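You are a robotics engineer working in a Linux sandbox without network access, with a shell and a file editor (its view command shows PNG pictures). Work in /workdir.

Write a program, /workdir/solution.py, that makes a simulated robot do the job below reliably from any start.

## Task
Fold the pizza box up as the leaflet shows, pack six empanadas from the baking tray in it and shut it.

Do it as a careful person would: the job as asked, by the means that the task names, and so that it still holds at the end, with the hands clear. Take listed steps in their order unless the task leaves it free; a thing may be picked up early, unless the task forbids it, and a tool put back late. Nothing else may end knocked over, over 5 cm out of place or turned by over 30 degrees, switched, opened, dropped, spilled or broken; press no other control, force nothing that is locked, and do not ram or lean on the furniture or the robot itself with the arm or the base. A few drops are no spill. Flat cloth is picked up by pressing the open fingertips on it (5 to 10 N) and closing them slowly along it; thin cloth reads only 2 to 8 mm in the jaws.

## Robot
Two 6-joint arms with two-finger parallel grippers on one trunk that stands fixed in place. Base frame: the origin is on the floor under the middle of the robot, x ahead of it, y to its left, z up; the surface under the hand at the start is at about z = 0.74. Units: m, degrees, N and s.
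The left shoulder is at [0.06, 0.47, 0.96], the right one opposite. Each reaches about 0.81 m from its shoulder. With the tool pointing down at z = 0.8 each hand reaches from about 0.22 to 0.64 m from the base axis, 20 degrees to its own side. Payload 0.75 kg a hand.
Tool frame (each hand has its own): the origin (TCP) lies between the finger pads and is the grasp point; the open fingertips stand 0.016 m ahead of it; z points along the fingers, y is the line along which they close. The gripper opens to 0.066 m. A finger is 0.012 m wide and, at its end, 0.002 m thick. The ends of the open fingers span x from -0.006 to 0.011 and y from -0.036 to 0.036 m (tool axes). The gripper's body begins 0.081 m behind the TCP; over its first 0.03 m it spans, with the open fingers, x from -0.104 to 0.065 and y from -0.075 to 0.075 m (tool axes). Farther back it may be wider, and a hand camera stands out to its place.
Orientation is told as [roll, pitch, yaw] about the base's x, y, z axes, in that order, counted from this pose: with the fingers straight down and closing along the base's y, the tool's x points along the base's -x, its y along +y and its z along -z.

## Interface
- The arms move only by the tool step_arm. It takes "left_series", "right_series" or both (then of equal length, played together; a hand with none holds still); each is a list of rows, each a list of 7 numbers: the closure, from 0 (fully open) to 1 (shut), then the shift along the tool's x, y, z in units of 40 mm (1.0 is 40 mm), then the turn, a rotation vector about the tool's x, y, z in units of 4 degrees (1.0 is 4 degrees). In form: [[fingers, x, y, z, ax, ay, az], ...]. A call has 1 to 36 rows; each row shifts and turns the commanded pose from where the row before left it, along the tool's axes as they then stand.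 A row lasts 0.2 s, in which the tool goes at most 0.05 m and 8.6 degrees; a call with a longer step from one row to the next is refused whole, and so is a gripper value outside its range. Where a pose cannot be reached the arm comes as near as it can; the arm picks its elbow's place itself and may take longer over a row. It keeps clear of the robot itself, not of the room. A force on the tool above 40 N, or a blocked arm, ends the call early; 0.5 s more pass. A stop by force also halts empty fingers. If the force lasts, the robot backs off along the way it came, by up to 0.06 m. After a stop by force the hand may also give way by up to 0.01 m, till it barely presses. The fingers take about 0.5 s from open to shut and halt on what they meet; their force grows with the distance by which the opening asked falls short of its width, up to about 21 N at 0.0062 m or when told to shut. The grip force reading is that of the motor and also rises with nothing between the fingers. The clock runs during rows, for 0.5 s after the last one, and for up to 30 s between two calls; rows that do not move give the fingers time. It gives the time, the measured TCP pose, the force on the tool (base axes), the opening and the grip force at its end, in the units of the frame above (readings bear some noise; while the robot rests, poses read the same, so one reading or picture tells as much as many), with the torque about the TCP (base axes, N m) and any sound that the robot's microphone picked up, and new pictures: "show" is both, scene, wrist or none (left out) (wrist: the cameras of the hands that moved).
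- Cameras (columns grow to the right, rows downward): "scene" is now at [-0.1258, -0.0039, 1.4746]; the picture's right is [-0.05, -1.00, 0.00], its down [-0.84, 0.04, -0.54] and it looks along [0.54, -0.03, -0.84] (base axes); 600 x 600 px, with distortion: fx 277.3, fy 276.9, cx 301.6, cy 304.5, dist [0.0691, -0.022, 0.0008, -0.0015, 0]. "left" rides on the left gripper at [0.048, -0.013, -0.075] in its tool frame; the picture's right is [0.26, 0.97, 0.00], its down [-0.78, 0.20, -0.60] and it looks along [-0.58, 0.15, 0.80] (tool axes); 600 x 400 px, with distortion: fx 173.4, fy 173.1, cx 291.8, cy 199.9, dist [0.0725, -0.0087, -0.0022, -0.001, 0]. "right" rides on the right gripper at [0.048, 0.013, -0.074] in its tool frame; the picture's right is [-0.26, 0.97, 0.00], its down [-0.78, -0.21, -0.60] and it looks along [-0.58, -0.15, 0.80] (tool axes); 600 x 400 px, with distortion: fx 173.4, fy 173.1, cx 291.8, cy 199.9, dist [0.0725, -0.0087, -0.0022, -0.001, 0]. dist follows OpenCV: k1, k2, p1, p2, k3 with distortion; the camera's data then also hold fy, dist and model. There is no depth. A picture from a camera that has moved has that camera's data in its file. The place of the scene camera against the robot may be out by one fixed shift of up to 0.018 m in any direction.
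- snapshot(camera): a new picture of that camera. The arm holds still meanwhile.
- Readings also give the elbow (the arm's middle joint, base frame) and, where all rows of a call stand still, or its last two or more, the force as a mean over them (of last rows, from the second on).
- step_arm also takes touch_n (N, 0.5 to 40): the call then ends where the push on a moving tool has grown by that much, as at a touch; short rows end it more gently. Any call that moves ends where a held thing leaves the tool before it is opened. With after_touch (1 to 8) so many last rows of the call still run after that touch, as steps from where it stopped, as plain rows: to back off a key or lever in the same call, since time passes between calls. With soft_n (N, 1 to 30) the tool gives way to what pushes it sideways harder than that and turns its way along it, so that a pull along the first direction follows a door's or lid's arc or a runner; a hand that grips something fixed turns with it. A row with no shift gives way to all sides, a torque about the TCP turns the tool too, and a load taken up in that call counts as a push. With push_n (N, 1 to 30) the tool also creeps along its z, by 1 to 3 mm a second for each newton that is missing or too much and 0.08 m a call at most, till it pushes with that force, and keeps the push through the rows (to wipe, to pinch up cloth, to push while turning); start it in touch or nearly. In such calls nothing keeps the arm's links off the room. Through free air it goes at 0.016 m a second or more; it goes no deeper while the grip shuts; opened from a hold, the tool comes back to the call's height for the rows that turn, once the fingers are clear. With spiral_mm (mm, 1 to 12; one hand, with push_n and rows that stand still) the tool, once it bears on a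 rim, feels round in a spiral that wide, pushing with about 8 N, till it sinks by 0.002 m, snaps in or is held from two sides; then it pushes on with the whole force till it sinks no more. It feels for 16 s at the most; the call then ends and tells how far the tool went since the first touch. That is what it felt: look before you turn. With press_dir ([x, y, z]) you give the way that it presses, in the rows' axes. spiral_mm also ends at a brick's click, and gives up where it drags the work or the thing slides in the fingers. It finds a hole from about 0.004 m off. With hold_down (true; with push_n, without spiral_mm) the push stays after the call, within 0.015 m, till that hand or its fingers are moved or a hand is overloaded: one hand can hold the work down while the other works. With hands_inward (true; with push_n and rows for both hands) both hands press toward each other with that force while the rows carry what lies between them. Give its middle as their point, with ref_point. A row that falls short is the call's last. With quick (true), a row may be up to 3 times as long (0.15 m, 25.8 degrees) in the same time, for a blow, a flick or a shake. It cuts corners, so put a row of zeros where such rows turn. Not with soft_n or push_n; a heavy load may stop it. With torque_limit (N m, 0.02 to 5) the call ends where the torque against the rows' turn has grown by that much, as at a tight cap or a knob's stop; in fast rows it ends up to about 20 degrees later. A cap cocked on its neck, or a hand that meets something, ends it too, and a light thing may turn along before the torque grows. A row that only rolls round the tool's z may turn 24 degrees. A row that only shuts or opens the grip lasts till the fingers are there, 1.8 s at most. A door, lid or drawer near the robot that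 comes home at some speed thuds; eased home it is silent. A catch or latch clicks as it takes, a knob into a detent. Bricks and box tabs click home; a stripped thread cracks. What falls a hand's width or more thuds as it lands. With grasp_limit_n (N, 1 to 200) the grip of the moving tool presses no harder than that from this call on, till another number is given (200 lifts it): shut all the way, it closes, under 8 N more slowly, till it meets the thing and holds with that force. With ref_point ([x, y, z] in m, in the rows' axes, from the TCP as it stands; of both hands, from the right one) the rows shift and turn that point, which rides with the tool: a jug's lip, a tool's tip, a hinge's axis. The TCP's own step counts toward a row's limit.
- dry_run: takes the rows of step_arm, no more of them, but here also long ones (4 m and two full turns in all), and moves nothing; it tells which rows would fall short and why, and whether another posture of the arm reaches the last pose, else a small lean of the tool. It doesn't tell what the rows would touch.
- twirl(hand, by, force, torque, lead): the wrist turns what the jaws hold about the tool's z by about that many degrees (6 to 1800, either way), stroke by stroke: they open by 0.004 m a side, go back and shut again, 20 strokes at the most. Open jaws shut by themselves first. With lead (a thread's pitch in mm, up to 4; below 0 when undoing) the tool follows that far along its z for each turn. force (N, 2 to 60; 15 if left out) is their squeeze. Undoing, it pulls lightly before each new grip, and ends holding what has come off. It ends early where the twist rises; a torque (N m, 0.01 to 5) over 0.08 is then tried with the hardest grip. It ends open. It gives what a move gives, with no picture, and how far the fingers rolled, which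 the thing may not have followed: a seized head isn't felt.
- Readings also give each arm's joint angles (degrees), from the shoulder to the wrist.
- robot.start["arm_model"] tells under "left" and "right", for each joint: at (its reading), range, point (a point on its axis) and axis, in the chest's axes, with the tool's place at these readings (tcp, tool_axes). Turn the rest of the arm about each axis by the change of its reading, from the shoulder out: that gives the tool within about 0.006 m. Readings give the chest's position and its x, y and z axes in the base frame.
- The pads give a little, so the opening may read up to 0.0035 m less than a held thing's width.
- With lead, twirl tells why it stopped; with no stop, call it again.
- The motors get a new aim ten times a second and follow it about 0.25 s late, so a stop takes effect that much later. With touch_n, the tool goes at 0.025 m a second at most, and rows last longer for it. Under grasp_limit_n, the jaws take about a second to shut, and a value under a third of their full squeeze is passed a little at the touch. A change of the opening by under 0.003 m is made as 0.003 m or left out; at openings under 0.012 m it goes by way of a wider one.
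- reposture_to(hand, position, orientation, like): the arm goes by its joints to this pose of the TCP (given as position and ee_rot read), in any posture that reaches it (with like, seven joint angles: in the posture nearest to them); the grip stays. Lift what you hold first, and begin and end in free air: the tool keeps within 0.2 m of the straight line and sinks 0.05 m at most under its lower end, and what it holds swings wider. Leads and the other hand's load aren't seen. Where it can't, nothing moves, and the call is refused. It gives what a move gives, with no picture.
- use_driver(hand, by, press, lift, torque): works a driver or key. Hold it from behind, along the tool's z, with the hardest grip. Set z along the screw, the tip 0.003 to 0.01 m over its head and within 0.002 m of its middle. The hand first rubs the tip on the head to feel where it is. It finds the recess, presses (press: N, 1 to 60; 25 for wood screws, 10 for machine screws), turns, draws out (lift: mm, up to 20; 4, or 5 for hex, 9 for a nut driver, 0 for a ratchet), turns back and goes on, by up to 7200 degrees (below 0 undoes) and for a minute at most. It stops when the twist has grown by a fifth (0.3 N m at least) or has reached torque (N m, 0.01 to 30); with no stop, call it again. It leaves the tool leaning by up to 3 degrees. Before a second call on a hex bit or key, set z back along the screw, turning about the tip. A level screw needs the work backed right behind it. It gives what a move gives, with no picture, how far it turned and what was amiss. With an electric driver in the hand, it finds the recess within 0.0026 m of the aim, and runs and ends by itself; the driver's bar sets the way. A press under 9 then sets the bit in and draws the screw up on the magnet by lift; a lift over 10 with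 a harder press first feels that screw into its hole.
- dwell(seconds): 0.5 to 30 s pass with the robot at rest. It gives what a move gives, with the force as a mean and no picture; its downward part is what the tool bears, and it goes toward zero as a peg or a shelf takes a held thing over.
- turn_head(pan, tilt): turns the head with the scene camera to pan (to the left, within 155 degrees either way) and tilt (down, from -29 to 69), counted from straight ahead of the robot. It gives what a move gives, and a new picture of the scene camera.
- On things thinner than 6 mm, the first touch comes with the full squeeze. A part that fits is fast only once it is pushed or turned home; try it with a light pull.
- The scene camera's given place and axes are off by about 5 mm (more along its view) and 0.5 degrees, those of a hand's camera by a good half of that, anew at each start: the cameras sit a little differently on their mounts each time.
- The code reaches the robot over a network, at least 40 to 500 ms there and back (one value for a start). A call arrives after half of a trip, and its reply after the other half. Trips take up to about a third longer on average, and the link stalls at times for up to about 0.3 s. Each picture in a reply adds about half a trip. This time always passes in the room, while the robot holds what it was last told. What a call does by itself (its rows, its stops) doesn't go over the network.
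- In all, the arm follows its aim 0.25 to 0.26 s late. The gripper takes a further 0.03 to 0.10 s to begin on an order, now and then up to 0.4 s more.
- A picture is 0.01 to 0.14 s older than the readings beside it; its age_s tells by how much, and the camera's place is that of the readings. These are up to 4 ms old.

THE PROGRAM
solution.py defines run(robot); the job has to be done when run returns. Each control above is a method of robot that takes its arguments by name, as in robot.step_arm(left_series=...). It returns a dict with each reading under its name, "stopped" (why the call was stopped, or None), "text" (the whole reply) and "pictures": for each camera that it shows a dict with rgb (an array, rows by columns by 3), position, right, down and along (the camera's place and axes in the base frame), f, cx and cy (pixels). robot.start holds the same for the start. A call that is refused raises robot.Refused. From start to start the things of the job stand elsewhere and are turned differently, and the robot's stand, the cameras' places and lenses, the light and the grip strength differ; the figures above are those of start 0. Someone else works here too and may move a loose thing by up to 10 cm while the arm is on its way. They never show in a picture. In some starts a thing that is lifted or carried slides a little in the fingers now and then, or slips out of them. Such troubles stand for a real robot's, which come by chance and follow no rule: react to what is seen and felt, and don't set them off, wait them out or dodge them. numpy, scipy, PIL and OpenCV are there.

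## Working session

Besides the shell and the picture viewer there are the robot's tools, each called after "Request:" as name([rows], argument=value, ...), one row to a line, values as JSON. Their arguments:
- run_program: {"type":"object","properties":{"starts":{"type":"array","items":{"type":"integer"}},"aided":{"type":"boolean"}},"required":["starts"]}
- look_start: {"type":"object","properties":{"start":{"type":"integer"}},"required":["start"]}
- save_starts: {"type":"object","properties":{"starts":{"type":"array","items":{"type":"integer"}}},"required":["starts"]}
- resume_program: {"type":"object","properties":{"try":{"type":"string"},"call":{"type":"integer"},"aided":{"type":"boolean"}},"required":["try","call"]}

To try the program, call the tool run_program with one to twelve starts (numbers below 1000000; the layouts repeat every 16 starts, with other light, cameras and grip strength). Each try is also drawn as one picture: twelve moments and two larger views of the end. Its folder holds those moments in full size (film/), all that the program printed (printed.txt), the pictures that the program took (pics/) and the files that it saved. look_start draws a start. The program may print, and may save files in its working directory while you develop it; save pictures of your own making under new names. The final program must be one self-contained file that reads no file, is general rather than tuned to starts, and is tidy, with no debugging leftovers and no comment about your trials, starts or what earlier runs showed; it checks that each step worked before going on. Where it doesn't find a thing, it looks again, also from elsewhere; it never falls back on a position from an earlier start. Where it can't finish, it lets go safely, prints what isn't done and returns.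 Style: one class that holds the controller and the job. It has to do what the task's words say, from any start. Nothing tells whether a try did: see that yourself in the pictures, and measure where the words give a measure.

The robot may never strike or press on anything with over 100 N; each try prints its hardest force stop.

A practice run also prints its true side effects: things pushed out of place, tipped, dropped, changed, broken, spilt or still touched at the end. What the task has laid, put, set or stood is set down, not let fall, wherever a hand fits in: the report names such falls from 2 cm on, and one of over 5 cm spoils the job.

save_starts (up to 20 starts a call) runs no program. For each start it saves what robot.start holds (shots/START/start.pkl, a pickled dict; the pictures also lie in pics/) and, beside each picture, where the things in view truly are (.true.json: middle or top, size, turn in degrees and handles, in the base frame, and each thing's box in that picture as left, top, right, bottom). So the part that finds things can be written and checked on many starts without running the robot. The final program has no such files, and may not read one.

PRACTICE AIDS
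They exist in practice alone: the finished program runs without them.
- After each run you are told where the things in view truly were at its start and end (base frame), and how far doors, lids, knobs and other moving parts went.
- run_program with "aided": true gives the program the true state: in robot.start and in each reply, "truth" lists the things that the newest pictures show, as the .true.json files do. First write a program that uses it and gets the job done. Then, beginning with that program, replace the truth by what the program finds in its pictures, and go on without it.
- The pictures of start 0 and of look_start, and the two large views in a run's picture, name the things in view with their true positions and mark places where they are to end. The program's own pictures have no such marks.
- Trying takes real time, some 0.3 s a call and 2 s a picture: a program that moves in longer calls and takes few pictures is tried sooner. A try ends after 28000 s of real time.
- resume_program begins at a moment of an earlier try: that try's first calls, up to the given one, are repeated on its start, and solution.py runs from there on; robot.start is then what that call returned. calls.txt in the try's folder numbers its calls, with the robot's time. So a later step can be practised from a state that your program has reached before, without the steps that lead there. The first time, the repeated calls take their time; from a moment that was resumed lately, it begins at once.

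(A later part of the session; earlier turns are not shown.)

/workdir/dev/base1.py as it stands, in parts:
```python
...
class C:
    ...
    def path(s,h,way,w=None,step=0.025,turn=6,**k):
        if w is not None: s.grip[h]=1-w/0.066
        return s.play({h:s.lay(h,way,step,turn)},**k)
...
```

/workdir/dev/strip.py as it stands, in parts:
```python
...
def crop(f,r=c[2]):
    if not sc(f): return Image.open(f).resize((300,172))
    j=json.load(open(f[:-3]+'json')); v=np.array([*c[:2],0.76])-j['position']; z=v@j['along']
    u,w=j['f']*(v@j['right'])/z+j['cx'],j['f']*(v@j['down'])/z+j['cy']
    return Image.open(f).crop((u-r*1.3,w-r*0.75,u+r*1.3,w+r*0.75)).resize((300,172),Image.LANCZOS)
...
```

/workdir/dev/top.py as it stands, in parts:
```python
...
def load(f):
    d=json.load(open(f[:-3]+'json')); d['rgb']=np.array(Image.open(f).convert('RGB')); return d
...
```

```bash
cd /workdir; python3 dev/strip.py runs/102_start174 1295 1700 stock 0.38,0.12,75 a.png; python3 dev/strip.py runs/102_start177 1478 1760 stock 0.46,0.1,80 b.png
python3 -c "
from PIL import Image
I=[Image.open(f) for f in('a.png','b.png')]
I[0]=I[0].crop((0,0,1200,min(I[0].height,172*4)))
M=Image.new('RGB',(1200,sum(i.height for i in I)));y=0
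for i in I: M.paste(i,(0,y)); y+=i.height
M.save('v1.png')"; python3 dev/verify.py 102 2>&1 | tail -12; for d in runs/102_*; do echo $d $(stat -c %y $d/solution.py $d/film.png | cut -c12-19) $(ls -tr --time-style=+%T -l $d/pics | sed -n 2p | awk '{print $6}'); done; nproc
```

```text
runs/102_start172 196 199 stock-takings 7
runs/102_start173 182 185 stock-takings 6
runs/102_start174 622 625 stock-takings 178
runs/102_start175 188 191 stock-takings 7
runs/102_start176 191 194 stock-takings 9
runs/102_start177 215 218 stock-takings 7
runs/102_start178 180 183 stock-takings 7
runs/102_start179 218 221 stock-takings 7
runs/102_start180 184 187 stock-takings 7
runs/102_start181 180 183 stock-takings 7
runs/102_start182 180 183 stock-takings 7
runs/102_start183 206 209 stock-takings 6
runs/102_start172 00:23:01 00:00:00 00:00:00
runs/102_start173 00:22:52 00:00:00 00:00:00
runs/102_start174 00:20:13 00:00:00 00:00:00
runs/102_start175 00:15:43 00:00:00 00:00:00
runs/102_start176 00:23:14 00:00:00 00:00:00
runs/102_start177 00:19:41 00:00:00 00:00:00
runs/102_start178 00:20:24 00:00:00 00:00:00
runs/102_start179 00:20:03 00:00:00 00:00:00
runs/102_start180 00:22:47 00:00:00 00:00:00
runs/102_start181 00:15:44 00:00:00 00:00:00
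runs/102_start182 00:15:55 00:00:00 00:00:00
runs/102_start183 00:15:41 00:00:00 00:00:00
2
```

View /workdir/v1.png

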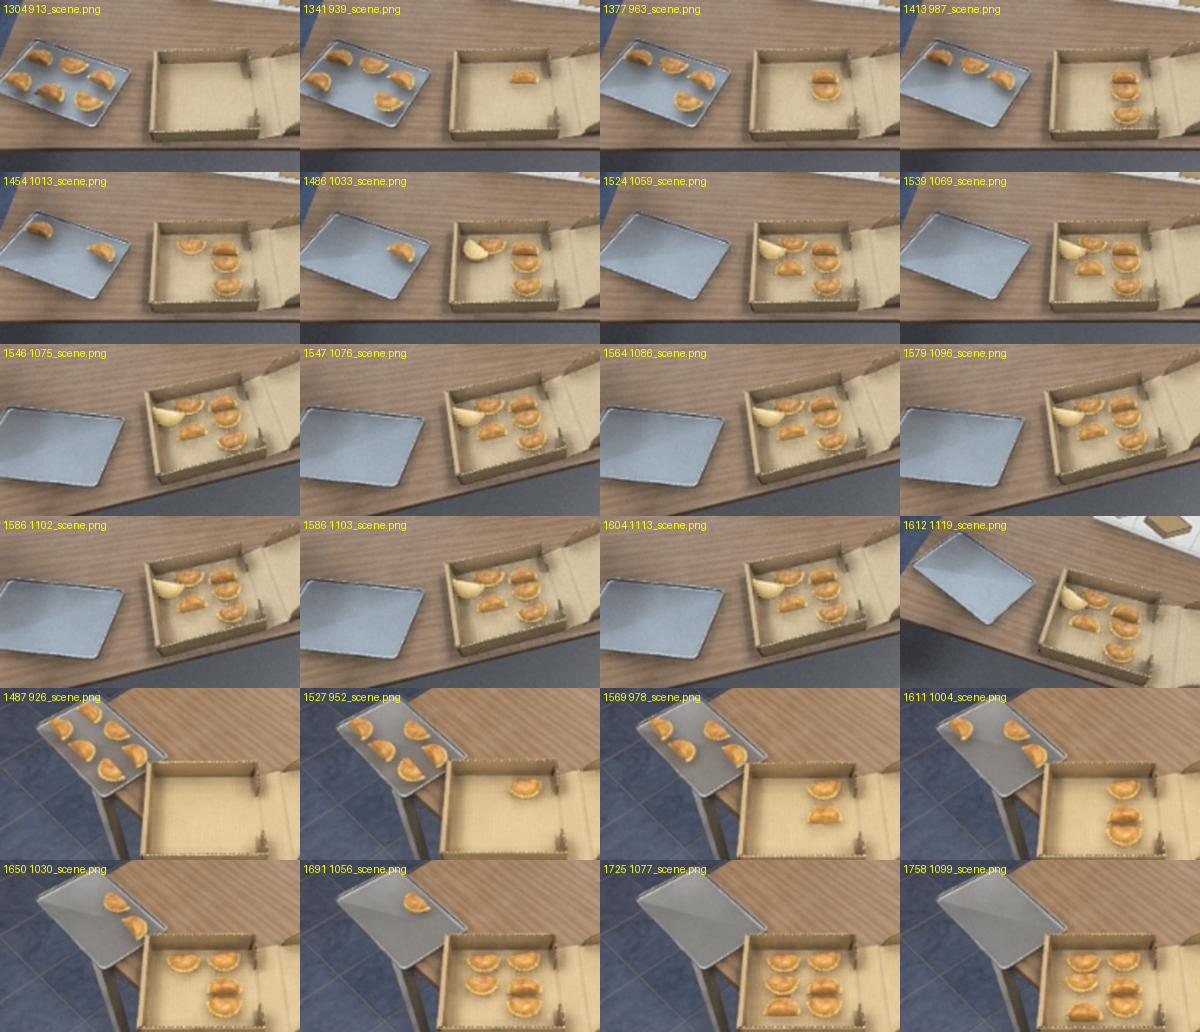

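View /workdir/v2.png

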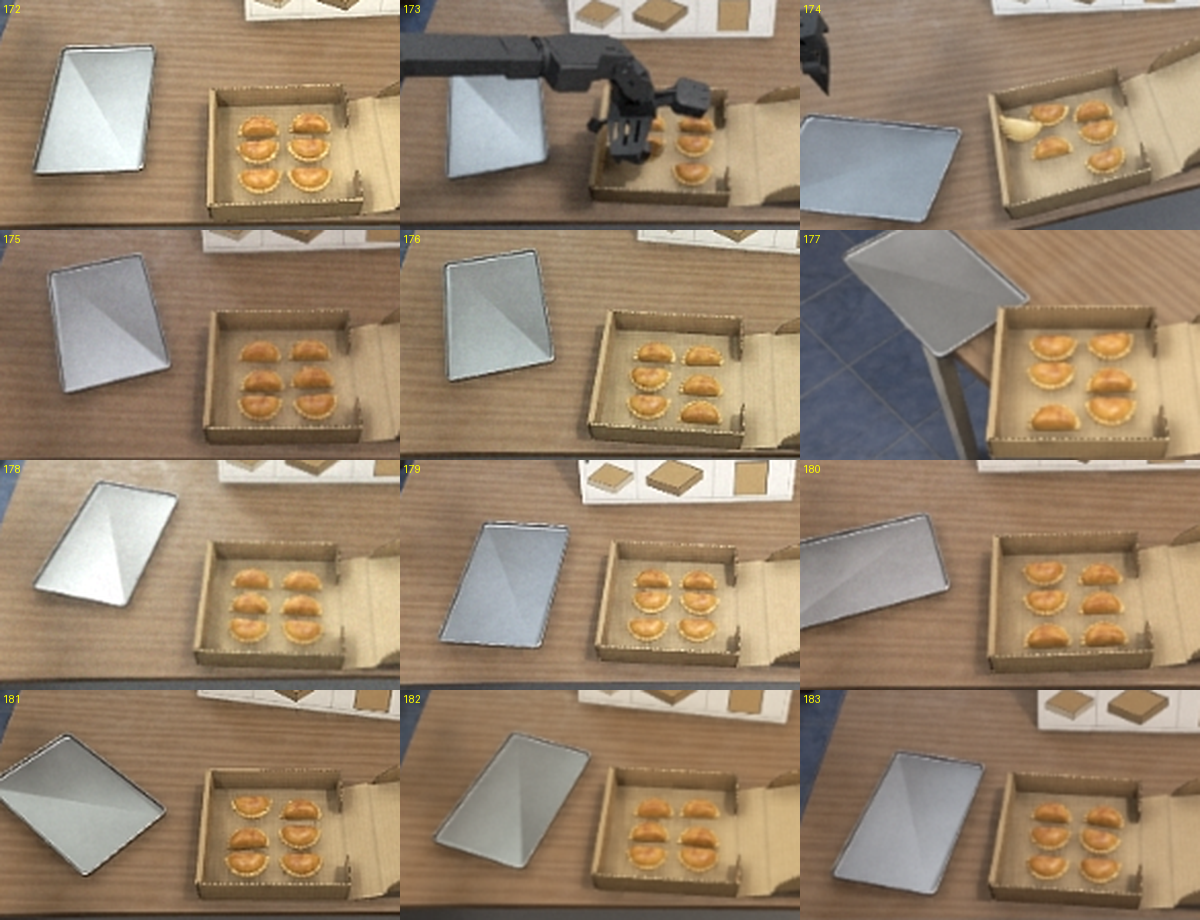

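```bash
cd /workdir && cmp solution.py bak_102/solution_final.py && cmp solution.py runs/102_start183/solution.py && echo same; cat > dev/ends.py <<'P'
import sys,glob,json,os
import numpy as np
from PIL import Image,ImageDraw
rows=[]
for d in sorted(glob.glob(f'runs/{sys.argv[1]}_start*')):
    f=sorted((int(os.path.basename(f).split('_')[0]),f) for f in glob.glob(d+'/pics/*_scene.png'))[-1][1]
    j=json.load(open(f[:-3]+'json')); v=np.array((0.38,-0.03,0.76))-j['position']; z=v@j['along']; r=75
    u,w=j['f']*(v@j['right'])/z+j['cx'],j['f']*(v@j['down'])/z+j['cy']
    im=Image.open(f).crop((u-r*1.5,w-r*0.9,u+r*1.1,w+r*0.6)).resize((400,230),Image.LANCZOS)
    ImageDraw.Draw(im).text((3,3),d[-3:],fill='yellow'); rows.append(im)
M=Image.new('RGB',(1200,230*((len(rows)+2)//3)))
for i,r in enumerate(rows): M.paste(r,(400*(i%3),230*(i//3)))
M.save('v0.png')
P
python3 dev/ends.py 102; python3 dev/strip.py runs/102_start176 1220 1485 stock 0.42,0.15,75 a.png; python3 dev/strip.py runs/102_start173 1660 1722 stock 0.42,0.15,75 b.png; python3 dev/strip.py runs/102_start172 865 960 scene 0.38,-0.1,85 c.png; python3 -c "
from PIL import Image
I=[Image.open(f) for f in('a.png','b.png','c.png')]
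M=Image.new('RGB',(1200,sum(i.height for i in I)));y=0
for i in I: M.paste(i,(0,y)); y+=i.height
M.save('v1.png')"
```

```text
same
```

View /workdir/v0.png

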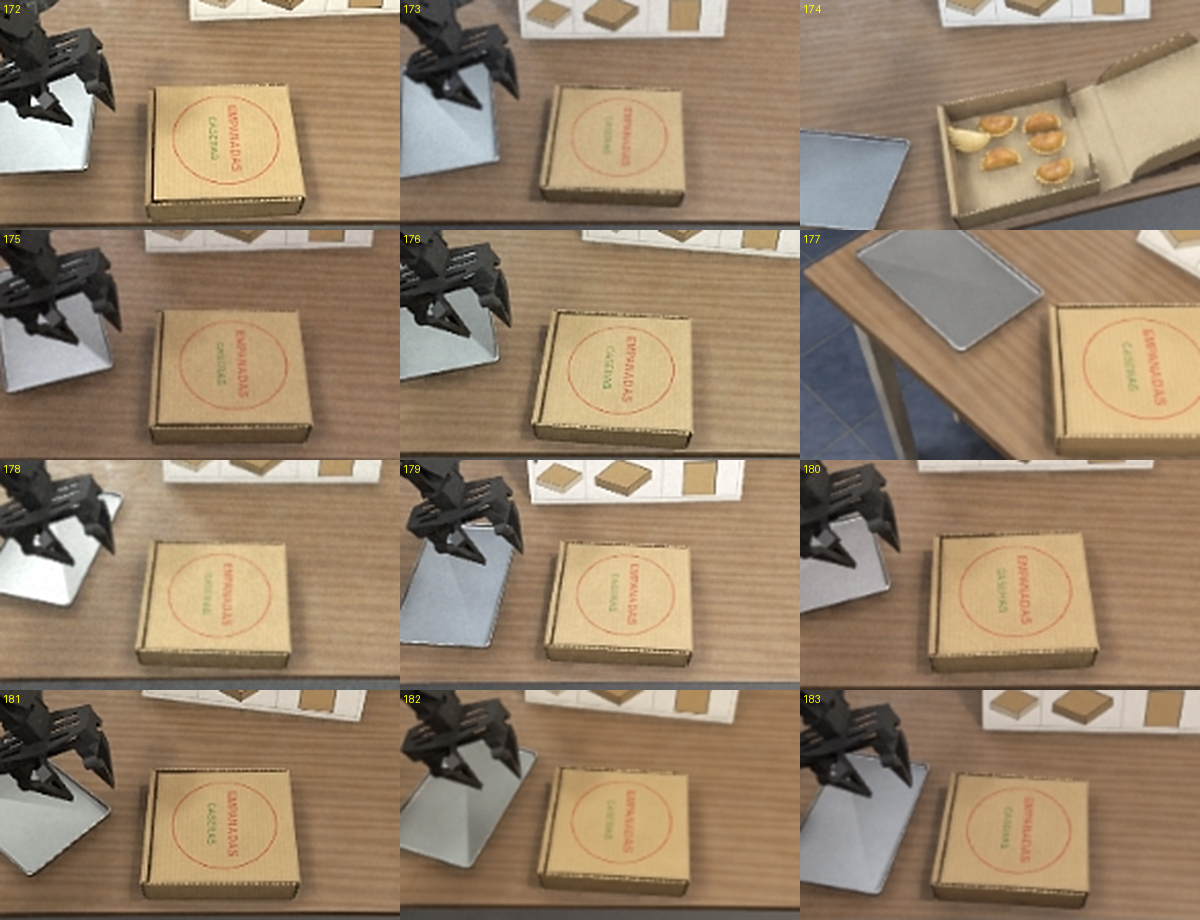

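View /workdir/v1.png

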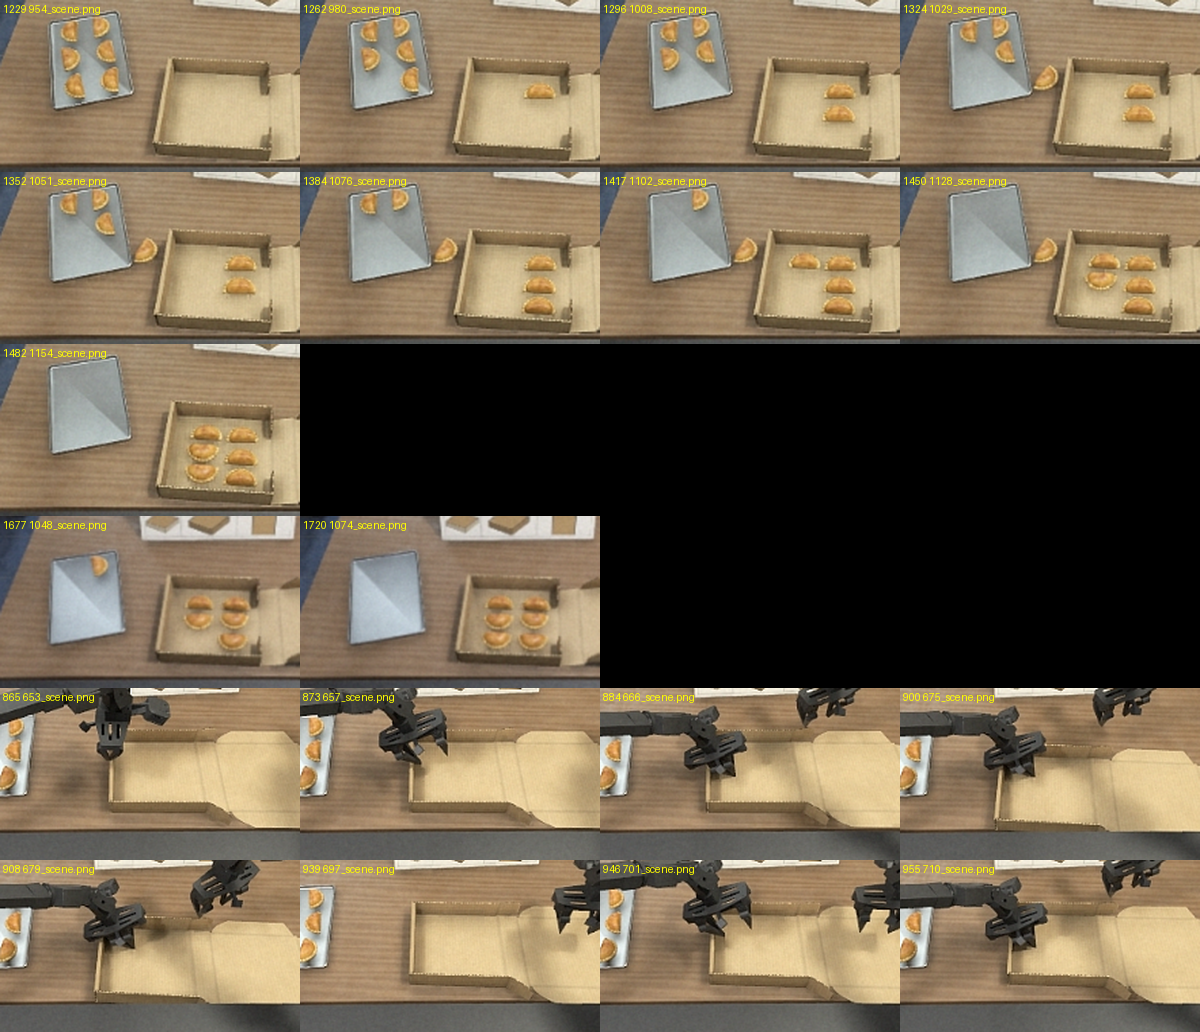

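Request:
run_program(starts=[184,185])

```text
start 184: the program ran to its end; ended at 1828 s after 1196 calls; force stops 4, the hardest at 43 N; side effects: none; picture: runs/103_start184/film.png
truly, at the start (base frame, m): pizza box middle [0.43, -0.1, 0.741], turned -180.0 degrees; empanada middle [0.516, 0.297, 0.757], turned 172.0 degrees; pizza box inside top [0.43, -0.102, 0.743], turned -180.0 degrees; empanada middle [0.5, 0.223, 0.757], turned -9.0 degrees; empanada middle [0.432, 0.315, 0.757], turned -6.0 degrees; empanada middle [0.6, 0.279, 0.757], turned -19.0 degrees; empanada middle [0.416, 0.241, 0.757], turned -17.0 degrees; empanada middle [0.584, 0.205, 0.757], turned 165.0 degrees; baking tray middle [0.508, 0.26, 0.746], turned -102.0 degrees; pizza box right side middle [0.299, -0.1, 0.741], turned to 0.0 degrees (shut 90.0, open 0.0); pizza box right front ear middle [0.299, 0.037, 0.741], turned to -0.0 degrees (shut 90.0, open 0.0); pizza box front wall middle [0.43, 0.036, 0.741], turned to -0.0 degrees (shut 90.0, open 0.0); pizza box inner wall middle [0.43, 0.091, 0.741], turned to 0.0 degrees (shut 90.0, open 0.0); pizza box right back ear middle [0.299, -0.236, 0.741], turned to 0.0 degrees (shut 90.0, open 0.0); pizza box wall top middle [0.43, 0.064, 0.741], turned to 0.0 degrees (shut 90.0, open 0.0); pizza box back wall middle [0.43, -0.237, 0.741], turned to -0.0 degrees (shut 90.0, open 0.0)
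truly, at the end (base frame, m): baking tray middle [0.508, 0.26, 0.746], turned -102.0 degrees
truly, parts that move: pizza box right side turns from 90 (shut) to 0 (open) degrees: 0 at the start, -0.1 to 149.5 on the way, 89.8 at the end; pizza box right front ear turns from 90 (shut) to 0 (open) degrees: -0 at the start, -32.8 to 156.1 on the way, 89.6 at the end; pizza box front wall turns from 90 (shut) to 0 (open) degrees: -0 at the start, -0.2 to 91.3 on the way, 89.4 at the end; pizza box inner wall turns from 90 (shut) to 0 (open) degrees: 0 at the start, -0.2 to 109.3 on the way, 87.9 at the end; pizza box right back ear turns from 90 (shut) to 0 (open) degrees: 0 at the start, -33.4 to 169.2 on the way, 90.4 at the end; pizza box wall top turns from 90 (shut) to 0 (open) degrees: 0 at the start, -0.7 to 97.7 on the way, 91.2 at the end; pizza box back wall turns from 90 (shut) to 0 (open) degrees: -0 at the start, -0.5 to 90.5 on the way, 87.5 at the end; pizza box lid flap turns from 90 (shut) to 0 (open) degrees: 0 at the start, 0 to 110.4 on the way, 86 at the end
Done at 105 s: find the blank.
Done at 105 s: make room.
Done at 618 s: fold the side walls up.
Done at 774 s: fold the front ears in.
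Done at 819 s: fold the front wall up.
Done at 929 s: lock the inner wall.
Done at 995 s: fold the back ears in.
Done at 1427 s: fold the wings and the flap up.
Done at 1513 s: fold the back wall up.
Done at 1743 s: pack the empanadas.
Done at 1828 s: shut the lid.
Done at 1828 s: put things back.

start 185: the program ran to its end; ended at 1666 s after 1198 calls; force stops 1, the hardest at 43 N; side effects: none; picture: runs/103_start185/film.png
truly, at the start (base frame, m): pizza box middle [0.43, -0.1, 0.741], turned -180.0 degrees; empanada middle [0.462, 0.309, 0.757], turned 105.0 degrees; pizza box inside top [0.43, -0.102, 0.743], turned -180.0 degrees; empanada middle [0.444, 0.393, 0.757], turned -81.0 degrees; empanada middle [0.388, 0.293, 0.757], turned -74.0 degrees; empanada middle [0.406, 0.209, 0.757], turned 108.0 degrees; empanada middle [0.48, 0.225, 0.757], turned 97.0 degrees; empanada middle [0.37, 0.377, 0.757], turned 95.0 degrees; baking tray middle [0.425, 0.301, 0.746], turned 12.0 degrees; pizza box right front ear middle [0.299, 0.037, 0.741], turned to -0.0 degrees (shut 90.0, open 0.0); pizza box front wall middle [0.43, 0.036, 0.741], turned to -0.0 degrees (shut 90.0, open 0.0); pizza box right side middle [0.299, -0.1, 0.741], turned to 0.0 degrees (shut 90.0, open 0.0); pizza box wall top middle [0.43, 0.064, 0.741], turned to 0.0 degrees (shut 90.0, open 0.0); pizza box inner wall middle [0.43, 0.091, 0.741], turned to 0.0 degrees (shut 90.0, open 0.0); pizza box left front ear middle [0.561, 0.037, 0.741], turned to -0.0 degrees (shut 90.0, open 0.0); pizza box left side middle [0.561, -0.1, 0.741], turned to 0.0 degrees (shut 90.0, open 0.0)
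truly, at the end (base frame, m): baking tray middle [0.424, 0.301, 0.746], turned 12.0 degrees
truly, parts that move: pizza box right front ear turns from 90 (shut) to 0 (open) degrees: -0 at the start, -73.5 to 167.7 on the way, 89.6 at the end; pizza box front wall turns from 90 (shut) to 0 (open) degrees: -0 at the start, -0.2 to 91 on the way, 89.4 at the end; pizza box right side turns from 90 (shut) to 0 (open) degrees: 0 at the start, 0 to 159.4 on the way, 90 at the end; pizza box wall top turns from 90 (shut) to 0 (open) degrees: 0 at the start, -0.3 to 98 on the way, 89 at the end; pizza box inner wall turns from 90 (shut) to 0 (open) degrees: 0 at the start, -0.1 to 108.3 on the way, 90.1 at the end; pizza box left front ear turns from 90 (shut) to 0 (open) degrees: -0 at the start, -70.2 to 168.2 on the way, 89.6 at the end; pizza box left side turns from 90 (shut) to 0 (open) degrees: 0 at the start, 0 to 158.7 on the way, 89.6 at the end; pizza box right back ear turns from 90 (shut) to 0 (open) degrees: 0 at the start, -73.5 to 171.9 on the way, 91.1 at the end
Done at 96 s: find the blank.
Done at 96 s: make room.
Done at 437 s: fold the side walls up.
Done at 610 s: fold the front ears in.
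Done at 650 s: fold the front wall up.
Done at 740 s: lock the inner wall.
Done at 799 s: fold the back ears in.
Done at 1318 s: fold the wings and the flap up.
Done at 1376 s: fold the back wall up.
Done at 1585 s: pack the empanadas.
Done at 1666 s: shut the lid.
Done at 1666 s: put things back.
```

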